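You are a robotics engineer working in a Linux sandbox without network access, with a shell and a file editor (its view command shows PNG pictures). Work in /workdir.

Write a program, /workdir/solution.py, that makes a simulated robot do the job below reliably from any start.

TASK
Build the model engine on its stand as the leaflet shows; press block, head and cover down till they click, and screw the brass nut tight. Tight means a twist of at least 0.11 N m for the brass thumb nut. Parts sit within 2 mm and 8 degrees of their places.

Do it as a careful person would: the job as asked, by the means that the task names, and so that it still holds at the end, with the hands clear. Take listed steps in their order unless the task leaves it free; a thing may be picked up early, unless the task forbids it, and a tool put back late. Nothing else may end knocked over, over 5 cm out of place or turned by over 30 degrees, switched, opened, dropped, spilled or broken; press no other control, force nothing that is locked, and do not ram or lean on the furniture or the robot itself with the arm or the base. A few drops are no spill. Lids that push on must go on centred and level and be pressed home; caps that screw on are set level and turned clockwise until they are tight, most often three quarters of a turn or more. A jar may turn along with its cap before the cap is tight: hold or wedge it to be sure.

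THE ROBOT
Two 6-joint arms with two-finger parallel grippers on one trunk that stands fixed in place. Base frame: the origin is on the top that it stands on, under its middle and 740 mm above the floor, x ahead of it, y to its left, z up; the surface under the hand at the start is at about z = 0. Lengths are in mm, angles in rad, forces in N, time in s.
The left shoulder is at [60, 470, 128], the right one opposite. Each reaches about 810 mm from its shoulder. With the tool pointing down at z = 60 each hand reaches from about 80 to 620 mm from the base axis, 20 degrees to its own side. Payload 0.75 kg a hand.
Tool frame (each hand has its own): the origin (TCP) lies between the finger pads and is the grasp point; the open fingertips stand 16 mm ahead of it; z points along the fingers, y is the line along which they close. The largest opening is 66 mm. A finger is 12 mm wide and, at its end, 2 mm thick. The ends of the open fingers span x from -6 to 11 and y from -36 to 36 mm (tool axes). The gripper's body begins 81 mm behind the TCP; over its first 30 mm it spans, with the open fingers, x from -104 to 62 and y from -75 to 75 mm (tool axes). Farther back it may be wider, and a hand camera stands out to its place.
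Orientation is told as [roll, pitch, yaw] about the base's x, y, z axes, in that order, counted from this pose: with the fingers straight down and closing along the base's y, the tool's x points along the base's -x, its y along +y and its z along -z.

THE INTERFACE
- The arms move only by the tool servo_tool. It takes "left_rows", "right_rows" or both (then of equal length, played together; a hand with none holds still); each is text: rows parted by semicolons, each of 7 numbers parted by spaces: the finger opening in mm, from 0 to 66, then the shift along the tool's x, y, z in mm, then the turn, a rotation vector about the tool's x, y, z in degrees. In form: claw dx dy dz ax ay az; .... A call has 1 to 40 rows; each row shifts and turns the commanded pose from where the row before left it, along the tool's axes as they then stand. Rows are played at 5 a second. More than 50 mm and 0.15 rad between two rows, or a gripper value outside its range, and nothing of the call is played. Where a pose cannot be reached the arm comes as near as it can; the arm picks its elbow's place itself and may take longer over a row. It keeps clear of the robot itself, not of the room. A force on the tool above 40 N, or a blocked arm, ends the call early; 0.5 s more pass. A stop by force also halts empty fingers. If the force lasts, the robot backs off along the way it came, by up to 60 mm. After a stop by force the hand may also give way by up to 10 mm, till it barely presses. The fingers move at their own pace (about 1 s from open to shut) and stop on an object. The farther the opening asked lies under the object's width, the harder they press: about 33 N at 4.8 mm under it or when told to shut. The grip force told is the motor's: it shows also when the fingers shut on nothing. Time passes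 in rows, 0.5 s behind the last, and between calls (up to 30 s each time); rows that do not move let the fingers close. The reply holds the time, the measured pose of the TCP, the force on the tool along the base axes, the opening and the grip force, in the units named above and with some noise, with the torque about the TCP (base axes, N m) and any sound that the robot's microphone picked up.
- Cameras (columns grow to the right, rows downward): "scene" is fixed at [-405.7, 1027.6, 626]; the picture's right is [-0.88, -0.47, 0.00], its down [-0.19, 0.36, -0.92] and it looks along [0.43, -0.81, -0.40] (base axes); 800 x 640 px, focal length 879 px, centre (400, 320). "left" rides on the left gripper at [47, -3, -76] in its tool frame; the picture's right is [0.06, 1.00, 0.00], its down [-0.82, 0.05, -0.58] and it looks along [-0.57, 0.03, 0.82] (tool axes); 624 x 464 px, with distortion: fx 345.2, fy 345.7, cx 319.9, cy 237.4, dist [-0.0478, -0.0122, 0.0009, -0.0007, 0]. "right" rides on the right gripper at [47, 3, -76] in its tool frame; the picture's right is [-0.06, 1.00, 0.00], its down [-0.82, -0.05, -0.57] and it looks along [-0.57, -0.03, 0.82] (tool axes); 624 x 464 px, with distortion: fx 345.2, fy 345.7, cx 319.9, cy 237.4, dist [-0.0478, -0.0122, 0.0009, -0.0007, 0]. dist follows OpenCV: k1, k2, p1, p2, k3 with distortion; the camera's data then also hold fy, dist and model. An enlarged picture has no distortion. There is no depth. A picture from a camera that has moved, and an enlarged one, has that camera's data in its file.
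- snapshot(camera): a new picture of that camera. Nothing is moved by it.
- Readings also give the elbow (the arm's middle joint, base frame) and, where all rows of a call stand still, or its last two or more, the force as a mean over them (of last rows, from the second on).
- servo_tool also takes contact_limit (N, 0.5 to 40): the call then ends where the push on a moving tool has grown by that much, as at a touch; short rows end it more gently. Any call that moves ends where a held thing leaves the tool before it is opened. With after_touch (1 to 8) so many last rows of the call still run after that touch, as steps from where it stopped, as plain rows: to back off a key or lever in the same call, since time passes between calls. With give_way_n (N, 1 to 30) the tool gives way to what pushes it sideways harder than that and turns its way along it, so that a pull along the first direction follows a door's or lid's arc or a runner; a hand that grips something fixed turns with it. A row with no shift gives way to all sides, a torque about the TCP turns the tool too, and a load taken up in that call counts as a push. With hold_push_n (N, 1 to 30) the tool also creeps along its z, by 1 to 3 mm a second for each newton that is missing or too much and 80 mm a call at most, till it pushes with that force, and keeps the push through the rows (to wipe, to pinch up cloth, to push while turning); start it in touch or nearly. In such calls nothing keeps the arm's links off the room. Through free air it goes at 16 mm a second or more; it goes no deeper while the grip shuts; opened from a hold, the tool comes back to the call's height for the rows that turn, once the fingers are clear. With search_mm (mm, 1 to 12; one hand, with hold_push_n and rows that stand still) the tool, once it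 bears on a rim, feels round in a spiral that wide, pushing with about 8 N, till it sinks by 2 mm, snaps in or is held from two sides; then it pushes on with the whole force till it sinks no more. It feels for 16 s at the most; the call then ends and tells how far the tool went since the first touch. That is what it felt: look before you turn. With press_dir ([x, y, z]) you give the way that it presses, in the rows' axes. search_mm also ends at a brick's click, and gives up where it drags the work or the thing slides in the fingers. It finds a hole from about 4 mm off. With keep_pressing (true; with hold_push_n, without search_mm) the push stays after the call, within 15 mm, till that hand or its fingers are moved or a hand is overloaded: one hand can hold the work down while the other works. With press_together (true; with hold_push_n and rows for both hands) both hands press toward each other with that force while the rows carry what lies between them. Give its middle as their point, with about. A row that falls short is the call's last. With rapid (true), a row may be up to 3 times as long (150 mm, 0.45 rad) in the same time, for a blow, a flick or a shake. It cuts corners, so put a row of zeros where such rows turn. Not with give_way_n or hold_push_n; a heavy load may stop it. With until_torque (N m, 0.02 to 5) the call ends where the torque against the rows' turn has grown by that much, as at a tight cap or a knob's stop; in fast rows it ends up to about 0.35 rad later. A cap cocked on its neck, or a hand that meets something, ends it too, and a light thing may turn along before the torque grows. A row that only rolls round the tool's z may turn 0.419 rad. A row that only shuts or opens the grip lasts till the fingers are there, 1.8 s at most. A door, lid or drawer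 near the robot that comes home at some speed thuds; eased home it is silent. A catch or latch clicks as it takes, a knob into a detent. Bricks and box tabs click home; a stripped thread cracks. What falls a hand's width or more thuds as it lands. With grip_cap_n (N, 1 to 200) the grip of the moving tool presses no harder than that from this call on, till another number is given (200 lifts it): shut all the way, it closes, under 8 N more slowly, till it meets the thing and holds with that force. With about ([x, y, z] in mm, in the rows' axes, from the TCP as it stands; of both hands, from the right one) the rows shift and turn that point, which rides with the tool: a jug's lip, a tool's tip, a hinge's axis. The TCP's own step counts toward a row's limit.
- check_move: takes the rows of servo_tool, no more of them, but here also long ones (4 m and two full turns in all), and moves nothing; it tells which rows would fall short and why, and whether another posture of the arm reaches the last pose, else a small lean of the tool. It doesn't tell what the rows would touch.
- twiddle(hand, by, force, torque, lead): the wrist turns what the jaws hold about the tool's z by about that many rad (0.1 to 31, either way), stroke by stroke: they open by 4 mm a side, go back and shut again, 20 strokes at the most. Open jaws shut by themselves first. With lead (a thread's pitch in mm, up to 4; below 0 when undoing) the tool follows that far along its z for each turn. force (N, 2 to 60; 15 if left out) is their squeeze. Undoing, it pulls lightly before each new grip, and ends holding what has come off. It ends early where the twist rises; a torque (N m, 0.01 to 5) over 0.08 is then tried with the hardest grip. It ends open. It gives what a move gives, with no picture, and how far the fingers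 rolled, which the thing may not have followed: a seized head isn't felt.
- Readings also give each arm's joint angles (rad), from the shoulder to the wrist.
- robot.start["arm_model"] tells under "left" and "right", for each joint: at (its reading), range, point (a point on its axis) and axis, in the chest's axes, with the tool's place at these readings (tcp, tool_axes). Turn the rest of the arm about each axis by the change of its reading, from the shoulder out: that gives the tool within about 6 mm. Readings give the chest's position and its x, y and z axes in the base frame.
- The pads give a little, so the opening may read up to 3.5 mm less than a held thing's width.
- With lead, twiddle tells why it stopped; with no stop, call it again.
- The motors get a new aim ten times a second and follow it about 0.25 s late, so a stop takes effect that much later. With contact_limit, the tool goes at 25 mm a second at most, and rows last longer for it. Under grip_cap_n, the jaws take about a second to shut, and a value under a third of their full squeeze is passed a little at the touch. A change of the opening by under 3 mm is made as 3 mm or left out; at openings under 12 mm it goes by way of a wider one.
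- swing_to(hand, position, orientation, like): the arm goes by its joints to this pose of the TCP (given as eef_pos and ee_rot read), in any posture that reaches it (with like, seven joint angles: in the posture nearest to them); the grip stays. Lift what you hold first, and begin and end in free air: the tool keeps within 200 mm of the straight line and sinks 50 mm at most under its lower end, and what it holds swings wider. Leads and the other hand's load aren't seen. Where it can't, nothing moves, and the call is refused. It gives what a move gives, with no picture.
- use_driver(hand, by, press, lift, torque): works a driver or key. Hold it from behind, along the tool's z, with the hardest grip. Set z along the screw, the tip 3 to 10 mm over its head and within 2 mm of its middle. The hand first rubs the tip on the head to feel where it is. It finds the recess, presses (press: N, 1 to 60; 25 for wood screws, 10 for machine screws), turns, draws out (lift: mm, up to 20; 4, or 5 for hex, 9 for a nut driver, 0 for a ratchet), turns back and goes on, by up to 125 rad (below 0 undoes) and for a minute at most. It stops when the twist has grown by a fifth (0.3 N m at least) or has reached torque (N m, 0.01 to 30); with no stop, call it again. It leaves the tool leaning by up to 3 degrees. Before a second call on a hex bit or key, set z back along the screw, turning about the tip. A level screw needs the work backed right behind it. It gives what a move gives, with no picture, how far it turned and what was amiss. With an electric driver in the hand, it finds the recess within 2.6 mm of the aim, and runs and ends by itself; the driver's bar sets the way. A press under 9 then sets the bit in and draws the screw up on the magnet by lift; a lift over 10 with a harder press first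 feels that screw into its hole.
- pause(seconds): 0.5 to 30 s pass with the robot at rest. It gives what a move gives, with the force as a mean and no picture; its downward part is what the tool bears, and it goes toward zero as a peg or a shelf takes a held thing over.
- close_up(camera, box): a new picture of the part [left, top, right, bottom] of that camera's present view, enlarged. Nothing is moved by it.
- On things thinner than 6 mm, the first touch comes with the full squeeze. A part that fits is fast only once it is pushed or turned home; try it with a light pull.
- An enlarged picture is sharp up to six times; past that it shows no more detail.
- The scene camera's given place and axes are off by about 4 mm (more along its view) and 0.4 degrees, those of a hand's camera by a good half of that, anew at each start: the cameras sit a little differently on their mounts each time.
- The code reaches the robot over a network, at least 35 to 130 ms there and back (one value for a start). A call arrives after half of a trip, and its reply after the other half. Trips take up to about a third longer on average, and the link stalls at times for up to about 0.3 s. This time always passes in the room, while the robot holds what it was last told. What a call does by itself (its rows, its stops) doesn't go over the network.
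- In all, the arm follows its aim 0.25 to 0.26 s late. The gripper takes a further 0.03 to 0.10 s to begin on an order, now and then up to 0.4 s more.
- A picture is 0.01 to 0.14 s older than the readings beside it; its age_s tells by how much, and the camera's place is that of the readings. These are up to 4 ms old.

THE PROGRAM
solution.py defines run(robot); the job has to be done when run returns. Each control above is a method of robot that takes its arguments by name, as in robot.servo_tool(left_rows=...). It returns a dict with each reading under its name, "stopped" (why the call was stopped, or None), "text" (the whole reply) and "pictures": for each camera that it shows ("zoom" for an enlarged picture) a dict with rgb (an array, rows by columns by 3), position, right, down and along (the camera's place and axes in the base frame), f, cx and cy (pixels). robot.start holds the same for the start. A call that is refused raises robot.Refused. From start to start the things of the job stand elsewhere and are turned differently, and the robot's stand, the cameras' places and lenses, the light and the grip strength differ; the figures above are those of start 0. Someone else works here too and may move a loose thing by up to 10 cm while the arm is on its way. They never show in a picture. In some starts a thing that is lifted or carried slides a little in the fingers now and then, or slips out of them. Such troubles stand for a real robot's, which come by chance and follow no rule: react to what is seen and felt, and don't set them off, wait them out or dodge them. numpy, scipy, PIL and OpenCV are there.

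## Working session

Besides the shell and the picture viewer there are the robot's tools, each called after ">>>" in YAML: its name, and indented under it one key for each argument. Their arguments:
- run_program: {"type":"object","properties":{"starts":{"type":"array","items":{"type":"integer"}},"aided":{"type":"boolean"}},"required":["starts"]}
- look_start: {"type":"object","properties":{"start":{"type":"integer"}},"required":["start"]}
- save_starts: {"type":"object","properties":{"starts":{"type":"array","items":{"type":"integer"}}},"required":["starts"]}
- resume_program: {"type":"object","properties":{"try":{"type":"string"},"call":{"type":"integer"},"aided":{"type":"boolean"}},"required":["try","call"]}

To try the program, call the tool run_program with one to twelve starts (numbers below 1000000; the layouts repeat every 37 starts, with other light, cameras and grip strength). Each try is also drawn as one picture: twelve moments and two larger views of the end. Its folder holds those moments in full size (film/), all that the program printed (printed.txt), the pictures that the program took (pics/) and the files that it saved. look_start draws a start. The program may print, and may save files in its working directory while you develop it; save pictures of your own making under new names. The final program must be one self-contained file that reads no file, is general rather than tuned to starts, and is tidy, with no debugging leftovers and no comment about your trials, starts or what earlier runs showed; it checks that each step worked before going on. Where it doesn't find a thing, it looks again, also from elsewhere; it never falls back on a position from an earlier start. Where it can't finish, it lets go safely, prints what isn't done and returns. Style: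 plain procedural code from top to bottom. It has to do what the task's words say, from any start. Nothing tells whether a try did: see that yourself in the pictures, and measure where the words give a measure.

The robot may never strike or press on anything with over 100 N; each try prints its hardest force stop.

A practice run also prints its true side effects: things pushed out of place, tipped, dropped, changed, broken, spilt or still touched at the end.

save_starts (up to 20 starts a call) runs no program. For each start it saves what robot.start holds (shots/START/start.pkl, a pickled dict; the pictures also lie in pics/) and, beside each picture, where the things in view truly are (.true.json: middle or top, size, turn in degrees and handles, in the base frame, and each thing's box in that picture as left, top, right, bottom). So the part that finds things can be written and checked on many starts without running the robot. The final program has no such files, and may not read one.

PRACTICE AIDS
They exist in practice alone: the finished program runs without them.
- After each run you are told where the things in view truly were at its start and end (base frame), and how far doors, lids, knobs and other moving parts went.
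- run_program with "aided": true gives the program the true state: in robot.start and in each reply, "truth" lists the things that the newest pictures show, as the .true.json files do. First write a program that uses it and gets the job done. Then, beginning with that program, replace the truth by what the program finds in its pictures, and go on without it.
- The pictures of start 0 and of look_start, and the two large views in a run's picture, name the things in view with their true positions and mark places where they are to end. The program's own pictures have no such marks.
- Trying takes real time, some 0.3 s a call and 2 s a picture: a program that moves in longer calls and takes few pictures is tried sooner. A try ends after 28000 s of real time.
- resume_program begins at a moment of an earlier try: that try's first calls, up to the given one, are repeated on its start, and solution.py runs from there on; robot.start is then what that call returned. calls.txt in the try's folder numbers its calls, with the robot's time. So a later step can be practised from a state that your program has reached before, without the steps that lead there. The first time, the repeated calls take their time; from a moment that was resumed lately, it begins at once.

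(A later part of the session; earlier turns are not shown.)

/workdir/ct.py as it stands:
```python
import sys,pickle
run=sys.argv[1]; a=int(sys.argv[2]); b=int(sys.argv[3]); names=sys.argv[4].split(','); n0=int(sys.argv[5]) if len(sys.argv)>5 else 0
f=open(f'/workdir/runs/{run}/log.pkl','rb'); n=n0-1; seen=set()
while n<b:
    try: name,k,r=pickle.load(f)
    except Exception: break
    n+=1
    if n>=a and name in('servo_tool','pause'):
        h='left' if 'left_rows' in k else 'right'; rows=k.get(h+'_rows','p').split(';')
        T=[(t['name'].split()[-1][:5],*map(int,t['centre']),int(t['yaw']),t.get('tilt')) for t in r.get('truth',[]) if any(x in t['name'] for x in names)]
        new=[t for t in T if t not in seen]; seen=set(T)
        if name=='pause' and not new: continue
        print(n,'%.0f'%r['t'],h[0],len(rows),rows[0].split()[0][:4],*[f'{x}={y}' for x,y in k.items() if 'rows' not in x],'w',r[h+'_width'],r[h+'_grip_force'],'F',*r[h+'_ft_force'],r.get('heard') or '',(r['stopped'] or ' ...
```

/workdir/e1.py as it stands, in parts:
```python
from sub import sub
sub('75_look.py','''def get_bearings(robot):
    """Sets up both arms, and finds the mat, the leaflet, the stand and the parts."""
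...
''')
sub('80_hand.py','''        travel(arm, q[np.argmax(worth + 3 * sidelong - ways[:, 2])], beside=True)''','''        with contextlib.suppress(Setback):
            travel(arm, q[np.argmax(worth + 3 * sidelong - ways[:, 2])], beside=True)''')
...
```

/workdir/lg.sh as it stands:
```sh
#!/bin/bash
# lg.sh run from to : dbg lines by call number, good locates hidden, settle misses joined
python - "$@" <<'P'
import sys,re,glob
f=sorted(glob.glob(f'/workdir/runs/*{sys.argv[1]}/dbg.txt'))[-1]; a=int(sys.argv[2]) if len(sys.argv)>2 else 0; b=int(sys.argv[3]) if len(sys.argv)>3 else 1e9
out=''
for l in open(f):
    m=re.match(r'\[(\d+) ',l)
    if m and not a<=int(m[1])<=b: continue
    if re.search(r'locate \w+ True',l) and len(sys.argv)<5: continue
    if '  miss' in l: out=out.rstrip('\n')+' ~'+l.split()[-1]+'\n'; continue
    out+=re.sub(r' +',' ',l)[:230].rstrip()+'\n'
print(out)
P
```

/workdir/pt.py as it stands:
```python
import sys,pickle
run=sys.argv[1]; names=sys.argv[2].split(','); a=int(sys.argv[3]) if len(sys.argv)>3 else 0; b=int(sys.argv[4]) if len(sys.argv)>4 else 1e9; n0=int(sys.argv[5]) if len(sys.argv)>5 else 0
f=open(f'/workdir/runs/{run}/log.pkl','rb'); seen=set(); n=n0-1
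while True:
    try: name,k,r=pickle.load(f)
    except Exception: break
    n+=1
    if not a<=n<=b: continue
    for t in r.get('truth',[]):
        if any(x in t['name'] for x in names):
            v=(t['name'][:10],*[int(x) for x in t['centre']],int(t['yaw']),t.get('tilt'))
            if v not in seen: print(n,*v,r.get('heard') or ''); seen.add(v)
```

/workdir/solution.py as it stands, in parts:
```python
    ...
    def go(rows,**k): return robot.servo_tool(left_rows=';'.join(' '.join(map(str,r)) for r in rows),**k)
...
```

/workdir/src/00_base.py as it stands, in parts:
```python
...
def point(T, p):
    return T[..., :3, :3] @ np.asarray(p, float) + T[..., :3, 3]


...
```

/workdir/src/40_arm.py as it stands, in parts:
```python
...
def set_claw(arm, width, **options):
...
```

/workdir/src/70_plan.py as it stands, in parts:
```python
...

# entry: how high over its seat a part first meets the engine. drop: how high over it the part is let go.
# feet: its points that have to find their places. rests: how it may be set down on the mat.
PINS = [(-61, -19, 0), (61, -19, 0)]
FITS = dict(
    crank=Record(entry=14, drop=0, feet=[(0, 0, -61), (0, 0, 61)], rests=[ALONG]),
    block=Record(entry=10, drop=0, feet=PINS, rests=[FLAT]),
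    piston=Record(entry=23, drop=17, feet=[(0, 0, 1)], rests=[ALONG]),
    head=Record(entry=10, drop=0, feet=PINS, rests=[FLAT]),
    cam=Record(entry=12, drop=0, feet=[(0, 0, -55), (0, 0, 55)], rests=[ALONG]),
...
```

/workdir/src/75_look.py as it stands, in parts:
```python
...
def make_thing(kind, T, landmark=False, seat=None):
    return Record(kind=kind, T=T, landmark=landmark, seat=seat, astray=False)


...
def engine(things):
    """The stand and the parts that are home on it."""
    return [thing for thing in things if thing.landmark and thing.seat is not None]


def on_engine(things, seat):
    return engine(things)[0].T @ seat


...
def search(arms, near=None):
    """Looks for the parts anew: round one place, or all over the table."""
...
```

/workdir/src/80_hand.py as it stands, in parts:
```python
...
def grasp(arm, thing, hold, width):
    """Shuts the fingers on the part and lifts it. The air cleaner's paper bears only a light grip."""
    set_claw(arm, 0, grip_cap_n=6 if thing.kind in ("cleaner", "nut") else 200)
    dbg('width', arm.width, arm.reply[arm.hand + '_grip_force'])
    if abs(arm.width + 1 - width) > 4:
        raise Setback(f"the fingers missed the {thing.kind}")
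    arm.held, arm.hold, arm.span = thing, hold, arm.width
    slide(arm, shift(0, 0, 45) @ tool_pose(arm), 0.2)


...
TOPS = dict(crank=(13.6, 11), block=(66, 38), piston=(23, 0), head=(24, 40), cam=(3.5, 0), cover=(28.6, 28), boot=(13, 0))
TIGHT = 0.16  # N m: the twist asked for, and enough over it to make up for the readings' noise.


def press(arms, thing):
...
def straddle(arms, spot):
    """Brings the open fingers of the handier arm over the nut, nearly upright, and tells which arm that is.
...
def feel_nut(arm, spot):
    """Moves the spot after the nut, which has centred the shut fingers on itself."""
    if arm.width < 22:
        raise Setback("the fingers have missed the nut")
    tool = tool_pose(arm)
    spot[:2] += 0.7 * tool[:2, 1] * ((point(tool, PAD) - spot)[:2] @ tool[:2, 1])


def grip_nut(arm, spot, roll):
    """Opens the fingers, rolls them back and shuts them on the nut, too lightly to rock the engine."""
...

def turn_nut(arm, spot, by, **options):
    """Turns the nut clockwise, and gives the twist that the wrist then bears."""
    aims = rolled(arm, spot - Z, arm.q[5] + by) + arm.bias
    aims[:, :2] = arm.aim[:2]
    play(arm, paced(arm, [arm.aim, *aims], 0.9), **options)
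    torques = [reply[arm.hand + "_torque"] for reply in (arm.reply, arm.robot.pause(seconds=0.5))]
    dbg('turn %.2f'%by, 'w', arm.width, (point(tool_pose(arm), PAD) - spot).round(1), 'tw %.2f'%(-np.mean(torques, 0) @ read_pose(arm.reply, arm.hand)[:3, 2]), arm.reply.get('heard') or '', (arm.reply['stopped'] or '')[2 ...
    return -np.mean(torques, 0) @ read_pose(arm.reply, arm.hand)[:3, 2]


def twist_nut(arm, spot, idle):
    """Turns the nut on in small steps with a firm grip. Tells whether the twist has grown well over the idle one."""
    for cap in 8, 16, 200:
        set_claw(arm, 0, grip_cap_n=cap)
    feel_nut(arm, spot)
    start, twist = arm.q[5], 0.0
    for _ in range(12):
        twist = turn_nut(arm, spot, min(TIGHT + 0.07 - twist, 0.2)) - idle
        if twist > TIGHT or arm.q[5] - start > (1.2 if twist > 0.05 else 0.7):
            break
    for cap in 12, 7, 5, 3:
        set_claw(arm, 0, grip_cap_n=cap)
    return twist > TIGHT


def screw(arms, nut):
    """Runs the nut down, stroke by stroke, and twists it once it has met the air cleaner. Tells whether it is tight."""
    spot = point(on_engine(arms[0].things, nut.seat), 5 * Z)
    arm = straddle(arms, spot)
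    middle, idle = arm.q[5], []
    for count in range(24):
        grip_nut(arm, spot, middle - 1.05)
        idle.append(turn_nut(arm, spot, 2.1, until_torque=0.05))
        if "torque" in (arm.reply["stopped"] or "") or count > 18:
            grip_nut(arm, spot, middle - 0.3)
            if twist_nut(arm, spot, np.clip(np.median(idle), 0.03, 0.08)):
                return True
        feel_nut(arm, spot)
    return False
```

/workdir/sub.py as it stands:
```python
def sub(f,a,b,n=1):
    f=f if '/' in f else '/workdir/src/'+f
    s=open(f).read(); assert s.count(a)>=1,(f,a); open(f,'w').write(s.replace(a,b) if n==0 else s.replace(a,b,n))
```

```bash
cd /workdir; python ct.py 046_start2 1203 1228 boot,nut | cut -c1-220;  ./lg.sh 046_start2 1252 1520 | grep -v "^ *$" | cut -c1-150 | head -90
```

```text
1203 1840 l 18 0.00 until_torque=0.05 w 26.1 3.5 F 3.9 -14.4 6.6   ('boot', 149, 21, 189, 148, 0) ('boot', 149, 48, 189, 28, 0) ('boot', 149, -8, 189, -115, 0) ('boot', 149, -36, 189, 1, 0) ('nut', 207, 7, 185, 45, 0)
1205 1843 l 2 35.0 w 35.1 0.1 F 0.2 1.4 -1.9  
1206 1847 l 20 35.0 w 35.1 0.2 F 1.7 -7.9 3.3  
1207 1849 l 2 0.00 grip_cap_n=3 w 25.7 2.5 F 1.7 -6.1 1.6  
1208 1850 l 2 0.00 grip_cap_n=3 w 25.7 2.8 F 0.5 -5.9 2.2  
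1209 1856 l 18 0.00 until_torque=0.05 w 26.1 2.2 F -0.1 -1.6 -0.2   ('boot', 151, 20, 191, 153, 9) ('boot', 151, 51, 194, 27, 23) ('boot', 151, -8, 189, -119, 0) ('boot', 165, -36, 194, 2, 73) ('nut', 209, 8, 185, -8, 0)
1210 1857 r 1 p seconds=0.5 w 65.9 0.1 F 1.2 -0.7 0.4   ('boot', 150, 20, 189, 151, 0) ('boot', 151, 50, 192, 29, 18) ('boot', 170, -35, 193, -178, 91)
1211 1858 l 2 35.0 w 35.1 0.1 F 0.9 -5.0 1.3   ('boot', 170, -35, 193, -179, 91)
1212 1863 l 20 35.0 w 35.1 0.0 F -0.6 1.4 -1.4  
1213 1864 l 2 0.00 grip_cap_n=3 w 25.7 2.1 F -0.4 2.9 -1.2   ('boot', 151, 50, 193, 29, 18) ('boot', 170, -35, 193, -180, 91)
1214 1865 l 2 0.00 grip_cap_n=3 w 25.7 2.0 F -0.4 2.9 -0.9   ('boot', 170, -35, 193, -179, 91)
1215 1871 l 18 0.00 until_torque=0.05 w 26.1 2.3 F 2.6 -9.0 3.9   ('boot', 151, 50, 192, 29, 18) ('boot', 170, -35, 193, -178, 91)
1217 1873 l 2 35.0 w 35.1 0.0 F 0.4 -0.9 -1.0   ('boot', 170, -35, 193, -179, 91)
1218 1877 l 14 35.0 w 35.1 0.1 F 0.5 -1.3 0.4  
1219 1878 l 3 35.0 w 35.1 0.0 F 1.7 -3.2 1.1  
1220 1879 l 2 0.00 grip_cap_n=3 w 25.7 2.8 F 0.4 -1.6 0.5  
1221 1880 l 2 0.00 grip_cap_n=3 w 25.7 2.9 F 1.3 -1.7 -0.3  
1222 1881 l 2 0.00 grip_cap_n=8 w 25.4 7.9 F 0.0 2.8 0.0  
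1223 1882 l 2 0.00 grip_cap_n=16 w 25.0 15.0 F 0.2 1.8 0.2  
1224 1883 l 2 0.00 grip_cap_n=200 w 25.0 32.1 F 0.2 2.8 -0.4   ('nut', 209, 7, 185, -8, 0)
1225 1884 l 2 0.00 w 25.0 32.9 F 1.5 -8.2 5.7   ('boot', 170, -35, 193, -180, 91)
1227 1886 l 2 0.00 grip_cap_n=12 w 25.4 14.8 F 1.4 -3.7 2.4   ('boot', 170, -35, 193, -179, 91)
1228 1888 l 2 0.00 grip_cap_n=7 w 25.7 7.9 F 0.9 -3.2 1.3  
[1257 1926] examine boot [ 0. 0.23 22.07 0.66] [ -3.24 -63.14 206.08] [11.5 9.25 17.12]
[1257 1926] SETBACK the boot is not where it was
[1270 1944] stock boot [ 34.09 -32.22 147.14] [0.14 0.54 0.26]
[1270 1944] stock boot [ 31.78 -31.49 146.24] [0.18 0.5 0.36]
[1276 1964] stray? boot [ 31.78 -31.49 146.24] False
[1276 1964] engine 0.62 1045 [-0.78 1.27 24.78]
[1276 1964] examine boot [ 0. 0.71 58.55 1. ] [ 13.7 -70.23 177.91] [ 0.44 0.31 -0.52]
[1276 1964] SETBACK the boot is not where it was
[1290 1996] stray? boot [ 31.78 -31.49 146.24] True
[1290 1996] stock boot [ 15. -76.25 190.63] [0.13 0.41 0.37]
[1290 1996] stock boot [ 35.92 -49.7 189.2 ] [0.09 0.31 0.33]
[1290 1996] stock boot [ 35.46 -58.12 190.06] [0.07 0.22 0.33]
[1290 1996] stock boot [ 40.91 -50.6 192.25] [0.05 0.18 0.37]
[1290 1996] stock boot [ 38.8 -55.57 191.16] [0.07 0.25 0.3 ]
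[1290 1996] stock boot [ 32.26 -59.1 192.01] [0.07 0.23 0.32]
[1296 2016] engine 0.65 1184 [-0.79 1.32 26.1 ]
[1296 2016] examine boot [ 0.36 0.73 97.37 -0.03] [ 40.67 -53.25 183.19] [-0.58 16.6 4.75]
[1296 2016] PLAN boot 8.6 right 14 [ 0.01 -0.43 -0.9 ] True
[1299 2024] refit boot 1 0.68 38 [ 0.12 0.23 -0.25 8.79 0.14 -3.35] ~1.71 ~0.42 ~0.38
[1304 2033] take [-0.25 -0.17 -0.67 0.19 -1.28 1.93]
[1306 2035] width 12.5 33.7
[1307 2037] put 3.110044589508826
[1313 2050] refit boot 2 0.56 41 [ -0.09 -0.2 -0.26 -21.23 -1.14 0.35]
[1318 2052] refit boot 2 0.60 41 [-0.13 -0.02 -0.13 3.26 -6.28 -2.25] ~2.73 ~0.56 ~0.37
[1321 2057] down 8.0 [-0.22 -0.19 9.91 2.16 13.9 -0.06] 6.8
[1322 2059] down 3.0 [-1.42 -0.97 9.88 -1.16 27.93 -1.01] 10.4
[1326 2060] locate left False 0.80 1125 False [ 0.47 -0.01 1.32 1.31 -3.72 -0.06] 9.3 6
[1327 2060] refit boot 1 0.66 18 [ 0.26 -0.22 0.03 -15.86 10.77 1.1 ] ~1.53 ~1.40 ~0.82 ~1.11 ~1.08 ~0.56
[1333 2068] down 8.0 [-0.61 -0.35 11.8 5.69 9.73 -1.91] 0.9
[1334 2070] down 3.0 [-0.58 0.06 9.34 10.15 27.98 -3.13] 4.2
[1338 2071] locate left False 0.79 1112 False [ 1.04 0.02 1.94 2.15 -5.64 -0.28] 10.8 6
[1339 2071] refit boot 1 0.69 18 [ 0.01 0.1 0.11 -2.36 0.87 -0.05] ~1.69 ~0.83 ~0.67 ~0.75 ~0.80 ~0.69 ~0.58
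[1346 2079] down 8.0 [ 0.01 0.13 11.28 2.2 4.01 10.07] 2.5
[1347 2081] down 3.0 [-0.77 -0.56 9.59 -1.65 27.69 14.64] 9.7
[1351 2082] locate left False 0.80 1119 False [ 1.35 -0. 2.07 2.76 -6.48 -0.55] 10.3 6
[1352 2082] refit boot 1 0.73 20 [ 0. -0.03 -0.03 1.33 0.23 0.04] ~1.48 ~1.39 ~0.52
[1355 2086] down 8.0 [ 0.66 -0.32 11.33 6.37 9.45 -3.91] 0.9
[1356 2089] down 3.0 [-0.52 -0.39 9.34 1. 22.01 -2.14] 7.6
[1360 2090] locate left False 0.79 1101 False [ 1.51 0. 2.17 2.92 -6.5 -0.55] 9.6 6
[1361 2090] refit boot 1 0.73 19 [-0.01 0.11 0.12 -1.35 1.1 -0.14] ~0.67 ~0.82 ~0.70 ~0.23
[1365 2096] down 8.0 [ 0.63 -0.97 9.97 -0.84 8.09 -3.68] 0.7
[1366 2098] down 3.0 [ 0.22 -1.19 9.87 -4.21 18.9 0.7 ] 5.0
[1367 2100] SETBACK the boot does not go in
[1367 2100] put 2.0995651034061558
[1373 2111] refit boot 2 0.72 54 [ 0.53 0.04 0.47 -1.88 12.97 4.06]
[1378 2114] refit boot 2 0.65 49 [ -0.32 -0.1 -0.33 1.35 -11.69 0.8 ] ~3.40 ~2.66 ~1.71 ~1.64 ~0.72 ~0.93 ~1.15 ~1.96 ~2.10 ~0.77
[1388 2124] down 1.0 [-0.73 0.82 2.57 -0.43 1.78 5.19] 3.2
[1389 2126] down -2.0 [-0.8 3.2 0.54 11.49 1.75 -2.32] 4.2
[1400 2143] examine boot [ 0.03 0.24 22.5 0.84] [ 13.67 -70.32 184.72] [-1.33 5.93 -5.91]
[1400 2143] SETBACK the boot is not where it was
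[1414 2168] stock boot [ 21.34 -70.18 182.66] [0.12 0.3 0.39]
[1414 2168] stock boot [0. 0. 0.] [0. 0. 0.]
[1414 2168] stock boot [0. 0. 0.] [0. 0. 0.]
[1414 2168] stock boot [0. 0. 0.] [0. 0. 0.]
[1414 2168] stock boot [0. 0. 0.] [0. 0. 0.]
[1414 2168] stock boot [0. 0. 0.] [0. 0. 0.]
[1420 2179] examine boot [ 0. 0.3 24.08 1. ] [ 10.96 -68.89 176.03] [-10.38 1.29 -6.63]
[1420 2179] SETBACK the boot is not where it was
[1434 2205] stock boot [ -8.38 -28.2 176.89] [0. 0. 0.28]
[1434 2205] stock boot [-16.28 -27.91 180.84] [0.03 0.03 0.79]
[1434 2205] stock boot [-16.29 -27.92 180.83] [0.06 0.07 0.79]
[1434 2205] stock boot [ -4.29 -20.8 172.46] [0.05 0.16 0.29]
[1434 2205] stock boot [-12.65 -28.38 173.22] [0.03 0.11 0.32]
[1434 2205] stock boot [-16.28 -27.92 180.82] [0. 0. 0.8]
[1441 2228] engine 0.00 0 [-0.79 1.32 26.1 ]
[1441 2228] engine 0.00 0 [-0.79 1.32 26.1 ]
[1441 2228] examine boot [ 0.81 0.71 88.45 0.01] [274.31 118.37 7. ] [ 0.03 -0.14 -0.35]
[1441 2228] PLAN boot 8.1 right 14 [-0.4 -0.05 -0.92] True
[1444 2236] refit boot 1 0.71 40 [ 0.06 0.45 -0.05 0.14 0.74 2.04] ~0.89 ~1.10 ~1.04 ~0.60
[1449 2242] take [ 0.51 0.15 0.18 9.38 -2.06 1.87]
[1451 2245] width 12.5 33.2
[1452 2247] put 3.5640266687277133
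[1458 2258] refit boot 2 0.62 40 [ -0. -0.37 -0.33 -12.74 -7.35 -0.1 ]
[1463 2260] refit boot 2 0.57 37 [ 0.09 -0.13 0.25 13.51 -7.9 -0.36] ~4.31 ~1.15 ~0.54 ~1.07 ~1.23 ~0.81 ~0.71
[1470 2269] down 8.0 [-1.42 0.3 10.08 -6.45 5.31 -3.84] 4.0
[1471 2270] down 3.0 [-1.52 -0.07 9.69 9.94 9.91 11.04] 9.0
[1476 2272] refit boot 2 0.65 42 [ 0.2 -0.03 0.09 -0.44 0.1 -0.23] ~2.20 ~0.91 ~0.57 ~0.63 ~0.69 ~0.50
[1482 2279] down 8.0 [-1. -0.15 9.88 -2.36 3.1 0.45] 3.2
[1483 2281] down 3.0 [-1.4 -0.34 9.41 9.92 10.67 7.39] 8.4
[1488 2282] refit boot 2 0.61 40 [ 0.1 0.04 0.07 -1.33 -0.17 -0.16] ~1.32 ~1.52 ~1.08 ~0.46
[1492 2289] down 8.0 [ 0.21 0.5 10.67 12.36 -3.6 8.27] 5.1
[1493 2290] down 3.0 [-0.54 0.33 10.94 17.39 5.27 9.87] 9.0
[1498 2292] refit boot 2 0.62 41 [-0.09 -0.05 -0.05 -1.62 0.92 0.45] ~1.63 ~1.36 ~0.84 ~0.53
[1502 2298] down 8.0 [-0.88 -0.2 10.97 6.04 3.9 11.43] 5.5
[1503 2300] down 3.0 [-1.44 -0.37 10.76 16.63 6.91 14.68] 10.0
[1508 2301] refit boot 2 0.63 41 [ 0.12 0.05 0.09 3.67 -1.35 -0.2 ] ~2.89 ~1.43 ~0.73 ~0.84 ~1.09 ~0.95 ~1.29 ~1.15 ~0.38
[1517 2312] down 8.0 [-0.54 -0.72 10.62 -6.27 8.29 1.45] 2.7
[1518 2314] down 3.0 [-1.19 0.02 9.1 -1.21 12.11 0.88] 7.7
[1519 2316] SETBACK the boot does not go in
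[1519 2316] put 3.842619101606774
```

```bash
cd /workdir; python pt.py 046_start2 boot 1228 1530 | awk '{printf "%s:(%s %s %s t%s)%s ", $1,$4,$5,$6,$8,$9}'; echo; for s in 1 3 8 9 12 13 15 17; do echo == $s; grep " turn " runs/046_start$s/dbg.txt | tail -4 | cut -c1-150; done
```

```text
1228:(150 20 189 t0) 1228:(151 50 192 t18) 1228:(151 -8 189 t0) 1228:(170 -35 193 t91) 1232:(193 22 191 t180) 1232:(149 48 189 t0) 1232:(151 -8 189 t0) 1232:(169 -36 193 t91) 1305:(168 -36 193 t90) 1306:(168 -36 194 t90) 1307:(168 -37 238 t90) 1308:(149 20 232 t1) 1309:(149 21 231 t1) 1314:(150 20 210 t1) 1316:(150 19 209 t1) 1319:(151 20 202 t1) 1321:(150 48 189 t0) 1321:(151 20 199 t1) 1322:(193 22 191 t177) 1322:(150 21 199 t2) 1323:(150 19 205 t1) 1324:(150 19 206 t1) 1327:(150 19 207 t1) 1328:(151 19 205 t0) 1329:(151 20 204 t1) 1330:(151 21 204 t1) 1331:(150 20 199 t0) 1332:(150 20 201 t1) 1333:(151 21 201 t1) 1334:(151 21 198 t2) 1335:(152 20 205 t1) 1336:(152 19 205 t1) 1340:(151 19 203 t1) 1341:(150 19 201 t1) 1342:(150 19 201 t0) 1344:(151 20 202 t0) 1346:(151 19 200 t1) 1347:(150 20 199 t2) 1348:(193 21 191 t180) 1348:(151 19 205 t1) 1351:(151 19 206 t1) 1353:(152 19 206 t1) 1354:(152 20 201 t1) 1355:(152 19 200 t1) 1356:(194 21 191 t180) 1356:(152 20 199 t1) 1357:(152 20 203 t1) 1362:(152 20 204 t1) 1364:(152 20 202 t1) 1366:(193 22 191 t179) 1367:(151 20 227 t1) 1368:(333 -267 56 t92) 1369:(333 -267 56 t92) 1373:(333 -267 56 t92) 1374:(334 -268 29 t91) 1379:(334 -268 23 t91) 1380:(335 -269 23 t91) 1382:(335 -270 23 t91) 1383:(336 -271 22 t91) 1384:(336 -271 22 t91) 1385:(334 -271 22 t90) 1386:(334 -271 22 t90) 1387:(335 -271 23 t91) 1388:(336 -270 20 t91) 1389:(339 -270 18 t91) 1390:(339 -270 17 t90) 1448:(339 -270 17 t90) 1449:(339 -270 17 t90) 1450:(339 -270 17 t90) 1451:(339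 -270 17 t90) 1452:(339 -271 60 t90) 1453:(150 22 234 t1) 1454:(149 22 233 t1) 1459:(150 21 213 t1) 1464:(151 21 202 t1) 1465:(151 20 202 t1) 1466:(152 20 202 t1) 1467:(151 19 200 t1) 1469:(151 20 203 t1) 1470:(151 21 198 t1) 1471:(194 22 191 t180) 1471:(150 48 188 t0) 1471:(152 -8 189 t0) 1471:(151 22 198 t1) 1472:(151 18 206 t1) 1477:(151 21 201 t1) 1478:(151 20 201 t0) 1479:(151 21 202 t0) 1482:(150 21 198 t1) 1483:(152 -8 189 t0) 1483:(150 22 198 t1) 1484:(152 -8 189 t0) 1484:(150 20 205 t1) 1487:(150 20 206 t1) 1489:(149 20 204 t1) 1490:(150 20 204 t1) 1491:(150 20 203 t1) 1492:(150 20 200 t0) 1493:(151 -8 189 t3) 1493:(150 21 200 t1) 1494:(151 19 205 t0) 1499:(151 21 204 t1) 1500:(152 21 204 t1) 1501:(152 20 203 t1) 1502:(152 -8 189 t2) 1502:(152 21 200 t1) 1503:(152 -7 189 t2) 1503:(152 22 200 t1) 1504:(151 -8 189 t0) 1504:(152 19 203 t0) 1511:(149 20 201 t1) 1512:(149 20 200 t1) 1514:(150 19 199 t1) 1515:(150 20 200 t1) 1516:(149 20 201 t1) 1517:(148 21 199 t1) 1519:(149 20 229 t1) 1520:(150 20 231 t2) 1521:(319 -173 246 t95) 1522:(344 -160 50 t88) 1523:(343 -160 49 t88) 1528:(343 -160 30 t90) 1529:(343 -160 30 t90) 1530:(343 -160 30 t90) 
== 1
[1161 1745] turn 0.10 w 24.8 [ 0.1 -0.  -1.6] tw 0.14   [(206, 5, 185, 146)] [-54, -9, -32, 162]
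[1163 1747] turn 0.12 w 24.5 [-0.  -0.  -1.7] tw 0.15   [(206, 5, 185, 146)] [-54, -9, -32, 162]
[1165 1749] turn 0.11 w 24.4 [ 0.2  0.  -1.6] tw 0.17   [(206, 5, 185, 142)] [-54, -9, -32, 162]
[1167 1751] turn 0.09 w 24.4 [ 0.   0.  -1.6] tw 0.24   [(206, 5, 185, 140)] [-54, -9, -32, 162]
== 3
[1097 1730] turn 2.10 w 25.5 [ 0.2 -0.2  0. ] tw 0.06   [(307, 5, 185, 49)] [110, -25, -140, -138]
[1104 1748] turn 2.10 w 25.6 [ 1.9 -1.1 -1.2] tw 0.05   [(307, 5, 185, 47)] [110, -25, -140, -138]
[1113 1768] turn 2.10 w 25.6 [ 0.3 -0.2 -0.1] tw -0.01   [(307, 5, 185, 43)] [110, -25, -140, -138]
[1124 1783] turn 0.20 w 24.8 [0.9 0.7 1.2] tw 0.23   [(307, 5, 185, 33)] [110, -25, -140, -138]
== 8
[1078 1664] turn 0.20 w 24.6 [-0.2  0.  -0.5] tw 0.06   [(308, 7, 185, 88)] [-26, 174, -16, -119]
[1089 1685] turn 2.10 w 25.3 [ 0.3 -0.1 -3.6] tw 0.03   [(308, 7, 185, 78)] [-26, 174, -16, -119]
[1099 1698] turn 0.20 w 25.0 [ 0.3  0.2 -0.5] tw 0.15   [(308, 7, 185, 68)] [-26, 174, -16, -119]
[1101 1700] turn 0.11 w 25.0 [ 0.2  0.1 -0.4] tw 0.20   [(308, 7, 185, 64)] [-26, 174, -16, -119]
== 9
[1311 1939] turn 2.10 w 25.6 [ 0.5 -0.5 -0.7] tw 0.05   [(206, 5, 185, 114)] [-140, 90, 138, 179]
[1318 1957] turn 2.10 w 25.8 [ 0.8 -0.8  1.1] tw -0.01   [(207, 5, 185, 113)] [-140, 90, 138, 179]
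[1327 1969] turn 0.20 w 24.6 [-0.4 -0.1 -1. ] tw 0.17   [(207, 5, 185, 103)] [-140, 90, 138, 179]
[1329 1971] turn 0.10 w 24.6 [-0.3  0.1 -1. ] tw 0.23   [(207, 5, 185, 99)] [-140, 90, 138, 179]
== 12
[1114 1714] turn 0.08 w 24.8 [-0.   0.3 -1. ] tw 0.19   [(308, 6, 185, -169)] [90, 67, -178, -39]
[1116 1716] turn 0.08 w 24.6 [-0.5  0.1 -0.9] tw 0.18   [(308, 6, 185, -169)] [90, 67, -178, -39]
[1118 1718] turn 0.09 w 24.6 [-0.6  0.1 -1.1] tw 0.13   [(308, 6, 185, -171)] [90, 67, -178, -39]
[1120 1720] turn 0.14 w 24.6 [-0.7  0.1 -1.1] tw 0.22   [(308, 6, 185, -174)] [90, 67, -178, -39]
== 13
[1007 1645] turn 2.10 w 25.2 [ 0.2 -0.4 -0.4] tw 0.07   [(207, 5, 185, 63)] [30, -147, 79, 1]
[1014 1662] turn 2.10 w 25.4 [-0.3  0.1  0.2] tw -0.01   [(207, 6, 185, 58)] [30, -147, 79, 1]
[1023 1676] turn 0.20 w 24.8 [-0.5 -0.2  0. ] tw 0.20   [(207, 6, 185, 48)] [30, -147, 79, 1]
[1025 1678] turn 0.07 w 24.8 [-0.4 -0.2  0. ] tw 0.21   [(207, 6, 185, 45)] [30, -147, 79, 1]
== 15
[1141 1721] turn 2.10 w 25.2 [ 0.8 -0.6 -0.2] tw 0.05   [(207, 4, 185, 122)] [93, -146, -49, -68]
[1148 1740] turn 2.10 w 25.9 [ 2.4 -2.2  0.2] tw 0.04   [(207, 4, 185, 111)] [93, -146, -49, -68]
[1156 1758] turn 2.10 w 26.3 [ 1.8 -1.8 -0.4] tw 0.02   [(207, 4, 185, 109)] [93, -146, -49, -68]
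[1166 1773] turn 0.20 w 24.4 [ 0.6  0.2 -0.1] tw 0.23   [(207, 4, 185, 99)] [93, -146, -49, -68]
== 17
[1130 1805] turn 2.10 w 25.4 [-0.   0.2 -0.4] tw 0.06   [(307, 8, 185, -42)] [161, 94, -55, 42]
[1136 1820] turn 2.10 w 25.9 [ 0.6 -0.1 -1.4] tw 0.07   [(307, 8, 185, -154)] [161, 94, -55, 42]
[1142 1835] turn 2.10 w 25.1 [ 1.3  0.  -1.2] tw -0.05  ): the torque  [(307, 8, 185, -161)] [161, 94, -55, 42]
[1152 1848] turn 0.20 w 25.0 [-0.3 -0.2 -0.2] tw 0.21   [(307, 8, 185, -169)] [161, 94, -55, 42]
```

```bash
cd /workdir; cat x_nut.py; python - <<'E'
import re,glob
for f in sorted(glob.glob('runs/04[236]_*/dbg.txt')):
    L=[l for l in open(f) if ' turn ' in l]
    if not L: continue
    y=[int(re.search(r'\[\(\d+, -?\d+, \d+, (-?\d+)',l)[1]) for l in L]
    d=[(a-b)%360 for a,b in zip(y,y[1:])]
    h=[l for l in open(f) if 'inspect' in l or 'STEP tighten' in l]; k=[i for i,l in enumerate(h) if 'tighten' in l][0]
    print(f[5:16],(120+sum(d))/120,h[k-1].split(']')[1][-6:],''.join('T' if 'torque' in l else '.' if 'turn 2.1' in l else 'f' for l in L),d[-7:])
E
```

```text
import numpy as np
from scipy.spatial.transform import Rotation
def run(robot):
    f=open('dbg.txt','w'); rng=np.random.default_rng()
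    def tw(r): return float(np.array(r['left_torque'])@Rotation.from_euler('xyz',r['left_ee_rot']).as_matrix()[:,2])
    def yaw(r,nm='nut'): return [int(t['yaw']) for t in r['truth'] if nm in t['name']]
    def go(claw,deg,n=2,**k):
        r=robot.servo_tool(left_rows=';'.join([f'{claw} 0 0 0 0 0 {deg/n}']*n),about=[2.5,0,10],**k)
        if r.get('heard') or r['stopped']: print('HEARD',r['t'],r.get('heard'),r['stopped'],claw,deg,k,yaw(r),file=f,flush=True)
        if 'crash' in (r.get('heard') or ''): raise StopIteration
        return r
    def tighten():
        t=.04
        for k in range(12):
            r=go(0,np.degrees((.26-t)/1.1),3); t=tw(r); print('%d:%.2f'%(yaw(r)[0],t),end=' ',file=f)
            if t>.19: break
        print('t',r['t'],r['left_grip_force'],file=f,flush=True)
    try:
      if not HOLD: r=robot.servo_tool(right_rows=';'.join(['12 0 0 -3 0 0 0']*20)); print(r['right_ft_force'],yaw(r,'boot'),file=f)
      go(0,0,3,grip_cap_n=GRIP)
      for c in range(5):
        for k in range(8 if c==0 else 1):
            tighten()
            if c==0 and k<7: go(0,-rng.uniform(30,40),8)
        go(35,0,3); r=robot.pause(seconds=20 if c==0 else 3); q=r['left_joint angles'][6]
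        print(c,'released q %.2f'%q,yaw(r),yaw(r,'boot'),file=f,flush=True)
        go(35,30*round(np.degrees(q-rng.uniform(-.7,.3))/30)+.01,12)
        for cap in 4,8,12,17,GRIP: r=go(0,0,2,grip_cap_n=cap)
        r=go(0,2); print(' re %d:%.2f'%(yaw(r)[0],tw(r)),file=f)
        go(0,-rng.uniform(30,40),8)
    except StopIteration: pass
042_start10 18.075   4.63 .................Tffff [120, 119, 115, 7, 1, 3, 3]
043_start6/ 18.191666666666666   5.47 ....................ff [121, 120, 119, 7, 3, 10, 4]
046_start1/ 18.133333333333333   4.59 .................Tfffff [124, 114, 10, 1, 0, 4, 2]
046_start12 18.083333333333332   5.83 .................Tfffff [122, 115, 8, 1, 0, 2, 3]
046_start13 18.166666666666668   4.59 ....................ff [120, 119, 58, 62, 5, 10, 3]
046_start15 18.191666666666666   4.73 ....................f [121, 119, 121, 120, 11, 2, 10]
046_start17 18.058333333333334   4.69 ..................Tf [119, 120, 120, 120, 112, 7, 8]
046_start2/ 18.316666666666666 1 4.72 ....................f [120, 121, 120, 105, 53, 0, 0]
046_start3/ 18.116666666666667 1 5.04 ....................f [121, 122, 119, 117, 2, 4, 10]
046_start8/ 21.116666666666667 9 4.53 ..................Tffff.ff [12, 11, 11, 11, 10, 10, 4]
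046_start9/ 18.166666666666668 3 4.33 ....................ff [120, 121, 120, 38, 1, 10, 4]
```

```bash
cd /workdir; cat > /tmp/e.py <<'E'
exec(open('sub.py').read())
import re
s=open('src/80_hand.py').read()
a=s.index('def screw(arms, nut):')
s=s[:a]+'''def screw(arms, nut):
    """Runs the nut down with light strokes, and does the last bit with firm ones. Tells whether it is tight."""
    spot = point(on_engine(arms[0].things, nut.seat), 5 * Z)
    arm = straddle(arms, spot)
    middle, idle = arm.q[5], [0.04]
    while nut.turned < FREE_THREAD - 0.1:
        stroke = min(2.1, FREE_THREAD - nut.turned)
        grip_nut(arm, spot, middle - 1.05)
        nut.turned += stroke
        idle.append(turn_nut(arm, spot, stroke))
        feel_nut(arm, spot)
    for _ in range(10):
        grip_nut(arm, spot, middle - 0.52)
        if twist_nut(arm, spot, np.clip(np.median(idle), 0.03, 0.08)):
            return True
    return False


'''
open('src/80_hand.py','w').write(s)
sub('80_hand.py','def turn_nut(arm, spot, by, **options):','def turn_nut(arm, spot, by):')
sub('80_hand.py','[arm.aim, *aims], 0.9), **options)','[arm.aim, *aims], 0.9))')
sub('80_hand.py','''    for _ in range(12):
        twist =''','''    for _ in range(16):
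        twist =''')
sub('80_hand.py','(1.2 if twist > 0.05 else 0.7)','(1.7 if twist > 0.05 else 0.92)')
sub('80_hand.py','''readings' noise.
''','''readings' noise.
FREE_THREAD = 36.75  # The stud takes six turns of the nut; for this much of them it runs free of the air cleaner.
''')
sub('75_look.py','astray=False)','astray=False, turned=0.0)')
sub('80_hand.py','''    """Shuts the fingers on the part and lifts it. The air cleaner's paper bears only a light grip."""
    set_claw(arm, 0, grip_cap_n=6 if thing.kind in ("cleaner", "nut") else 200)''','''    """Shuts the fingers on the part and lifts it."""
    set_claw(arm, 0, grip_cap_n=FITS[thing.kind].squeeze)''')
s=open('src/70_plan.py').read()
for k,f in dict(crank=12,block=200,piston=20,head=200,cam=12,cover=200,boot=20,cleaner=6,nut=6).items():
    s=s.replace(f'    {k}=Record(entry',f'    {k}=Record(squeeze={f}, entry')
s=s.replace('''# entry: how high over its seat a part first meets the engine. drop: how high over it the part is let go.
''','''# squeeze: the hardest grip (N) that a part is given; shafts are brittle, and the air cleaner is paper.
# entry: how high over its seat it first meets the engine. drop: how high over its seat it is let go.
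''')
open('src/70_plan.py','w').write(s)
E
python /tmp/e.py; ./lg.sh 046_start9 560 780 | cut -c1-150; grep -n "stopped" runs/046_start1/dbg.txt | cut -c1-250;  ./lg.sh 046_start15 290 312 | cut -c1-150
```

```text
[560 788] engine 0.55 936 [-0.38 0.75 2.1 ]
[560 788] refit cam 2 0.60 353 [ -0.02 -0.62 -1.57 -360.41 -8.64 1.99]
[560 788] inspect [-0.9 -0.96 -1.42] tilt 0.003
[560 788] === STEP cover
[566 797] examine cover [ 0.67 0.67 454.62 1. ] [139.06 100.59 0.56] [-0.68 0.22 0.54]
[566 797] PLAN cover 2.4 right 54 [-0.2 0.01 -0.98] True
[569 802] refit cover 1 0.18 40 [ 1.41 1.1 -0.59 -1.91 -3.69 5.72]
[569 802] SETBACK the cover has moved
[575 809] examine cover [ 0.68 0.93 446.05 1. ] [59.18 78.73 -0.74] [-79.88 -21.86 -1.3 ]
[575 809] PLAN cover 2.6 right 54 [ 0. -0. -1.] True
[578 813] refit cover 1 0.90 201 [ 1.23 -0.51 0.73 -0.32 -0.01 4.86] ~2.21 ~0.56 ~2.19 ~1.09 ~1.40 ~2.43 ~2.65 ~1.46 ~1.21
[588 824] take [-0.97 0.32 1.02 6.24 10.24 2.06]
[590 826] width 53.2 28.8
[591 828] put 0.7123290999494116
[597 840] refit cover 2 0.59 264 [ 0.85 -0.17 0.1 -36.06 0.57 -2.84]
[602 843] refit cover 2 0.51 224 [ 0.03 -0.05 0.01 -5.25 0.7 0.02] ~2.84 ~1.63 ~0.28
[605 848] down 13.0 [-0.56 -0.01 12.89 -0.79 -7.17 1.6 ] 4.6
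[606 849] down 5.5 [-0.04 -0.43 12.22 1.05 1.85 1.23] 10.4
[611 850] refit cover 2 0.49 214 [ 0.21 -0.2 0.48 -14.66 -1.92 0.69] ~2.77 ~1.39 ~1.02 ~1.30 ~0.70 ~0.71 ~0.64
[618 859] down 13.0 [-0.2 -0.18 13.63 -0.97 0.06 4.15] 6.2
[619 861] down 5.5 [ 0.11 -0.71 13.27 0.79 12.05 1.69] 7.7
[624 862] refit cover 2 0.49 215 [ -0.14 0.19 -0.28 13.03 -13.45 -2.1 ] ~1.17 ~1.38 ~1.02 ~0.80 ~1.24 ~0.71 ~0.58
[631 871] down 13.0 [-0.25 0.61 15.27 0.62 6.68 -0.84] 8.5
[632 872] down 5.5 [-0.14 0.49 14.83 3.43 21.77 0.55] 12.3
[637 874] refit cover 2 0.53 233 [ -0.06 0.15 -0.21 15.6 -26.39 -0.33] ~2.47 ~1.31 ~0.38
[640 878] down 13.0 [-0.16 0.11 14.15 -1.36 -1.29 -0.58] 4.4
[641 880] down 5.5 [ 0.75 -0.21 12.79 0.44 9.72 -2.19] 6.2
[646 881] refit cover 2 0.53 233 [ 0.02 -0.05 0.12 -6.37 -1.55 -0.55] ~1.48 ~0.98 ~0.81 ~1.01 ~1.01 ~0.62
[652 890] down 13.0 [-0.04 -0.08 13.04 3.05 2. 3.36] 4.4
[653 891] down 5.5 [-0.73 0.01 12.6 6.76 17.03 0.7 ] 8.3
[654 893] SETBACK the cover does not go in
[654 893] put 1.2056804338797327
[661 911] refit cover 2 0.62 326 [-0.13 -0.35 -0.36 -6.66 31.42 0.43]
[666 913] refit cover 2 0.66 340 [-0. 0.05 -0. 0.61 -1.74 -0.19] ~3.13 ~0.69 ~0.43
[669 918] down 1.0 [-1.45 0.11 0.82 -0.51 3.08 0.76] 3.4
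[670 919] down -2.0 [-1.82 0.44 -0.44 5.73 9.91 1.33] 8.6
[681 935] examine cover [ 0.66 0.88 600.59 1. ] [173.38 50.11 -0.15] [0.35 0.05 0.25]
[681 935] PLAN cover 2.5 right 54 [-0.11 0.16 -0.98] True
[684 942] refit cover 1 0.95 221 [-0.16 -0.04 -0.02 0.18 -2.95 0.06] ~1.35 ~1.11 ~1.33 ~1.04 ~2.46 ~1.87 ~0.27
[692 951] take [-0. 0.26 0.09 0. -0.34 -2.1 ]
[694 954] width 53.2 29.0
[695 956] SETBACK the cover has slipped from the fingers
[711 979] stock cover [173.6 50.17 -0.07] [0.53 0.65 0.82]
[717 988] examine cover [ 0.64 0.56 336.51 1. ] [173.55 49.99 -0.45] [-0.06 -0.19 -0.38]
[717 988] PLAN cover 2.5 right 54 [-0.11 0.15 -0.98] True
[720 991] refit cover 1 0.95 225 [ 0.3 -0.09 0.49 -0.86 0.65 0.56] ~2.25 ~2.46 ~1.59 ~0.85 ~1.49 ~0.70
[727 1000] take [ 0.12 0.49 1.29 0.98 -1.16 -6.53]
[729 1002] width 53.2 29.4
[730 1004] put 0.5856963659646315
[736 1012] refit cover 2 0.57 252 [ -0.28 -0. 0.05 -12.87 0.91 -6.94]
[741 1014] refit cover 2 0.57 249 [-0.04 0.05 -0.08 5.45 0.85 0.11] ~1.97 ~0.21
[743 1018] down 13.0 [ 0.12 0.63 15.01 -1.16 -0.93 -0.2 ] 3.2
[744 1020] down 5.5 [-0.14 -0.24 7.02 -2.21 1.01 -0.76] 4.1
[745 1021] down -2.0 [-0.01 -0.51 0.93 -1.3 3.99 -2.52] 6.4
[756 1036] engine 0.54 457 [-0.39 0.62 1.52]
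[756 1036] refit cover 2 0.86 567 [-0.39 0.82 0.76 0.69 -5.04 1.34]
[756 1036] inspect [-0.43 0.43 1.7 ] tilt 0.001
[756 1036] touch left 1.5261231888224338 [-0. -0. -1.] ~2.48 ~0.64
[764 1052] press 10 [ 1.59 -71.34 194.39] [3.6, -16.4, 14.3]
[765 1054] press 17 [ 1.49 -71.24 194.29] [2.6, -10.2, 14.6]
[766 1055] press 23 [ 1.59 -71.24 193.3 ] snap [0.8, -1.1, 18.5]
[771 1063] === STEP boot
[778 1079] examine boot [ 0.8 0.64 69.94 1. ] [113.57 36.01 12.59] [ 0.1 -0.22 -0.03]
[778 1079] PLAN boot 4.3 right 14 [-0.02 -0.19 -0.98] True

338:[431 581] press 33 [ 43.14 -69.54 139.35]  stopped in row 2 (right hand): the force on the tool passed its limit at 40 N (the readings are from after the stop); the commanded pose is now the measured one [0.6, -2.8, -1.0]
 ~0.34
[290 412] take [ 0.02 0.27 0.55 2.08 3.02 -1.52]
[292 414] width 21.5 33.1
[293 416] put 1.731857957588899
[299 426] refit piston 2 0.58 76 [ 1.19 1.08 0.47 4.02 -4.98 0.22]
[304 429] refit piston 2 0.55 74 [-0. 0.04 -0.06 0.17 -0.58 0.01] ~12.68 ~12.78
[306 433] SETBACK something is under the left hand
[306 433] put 1.6913560728188675
```

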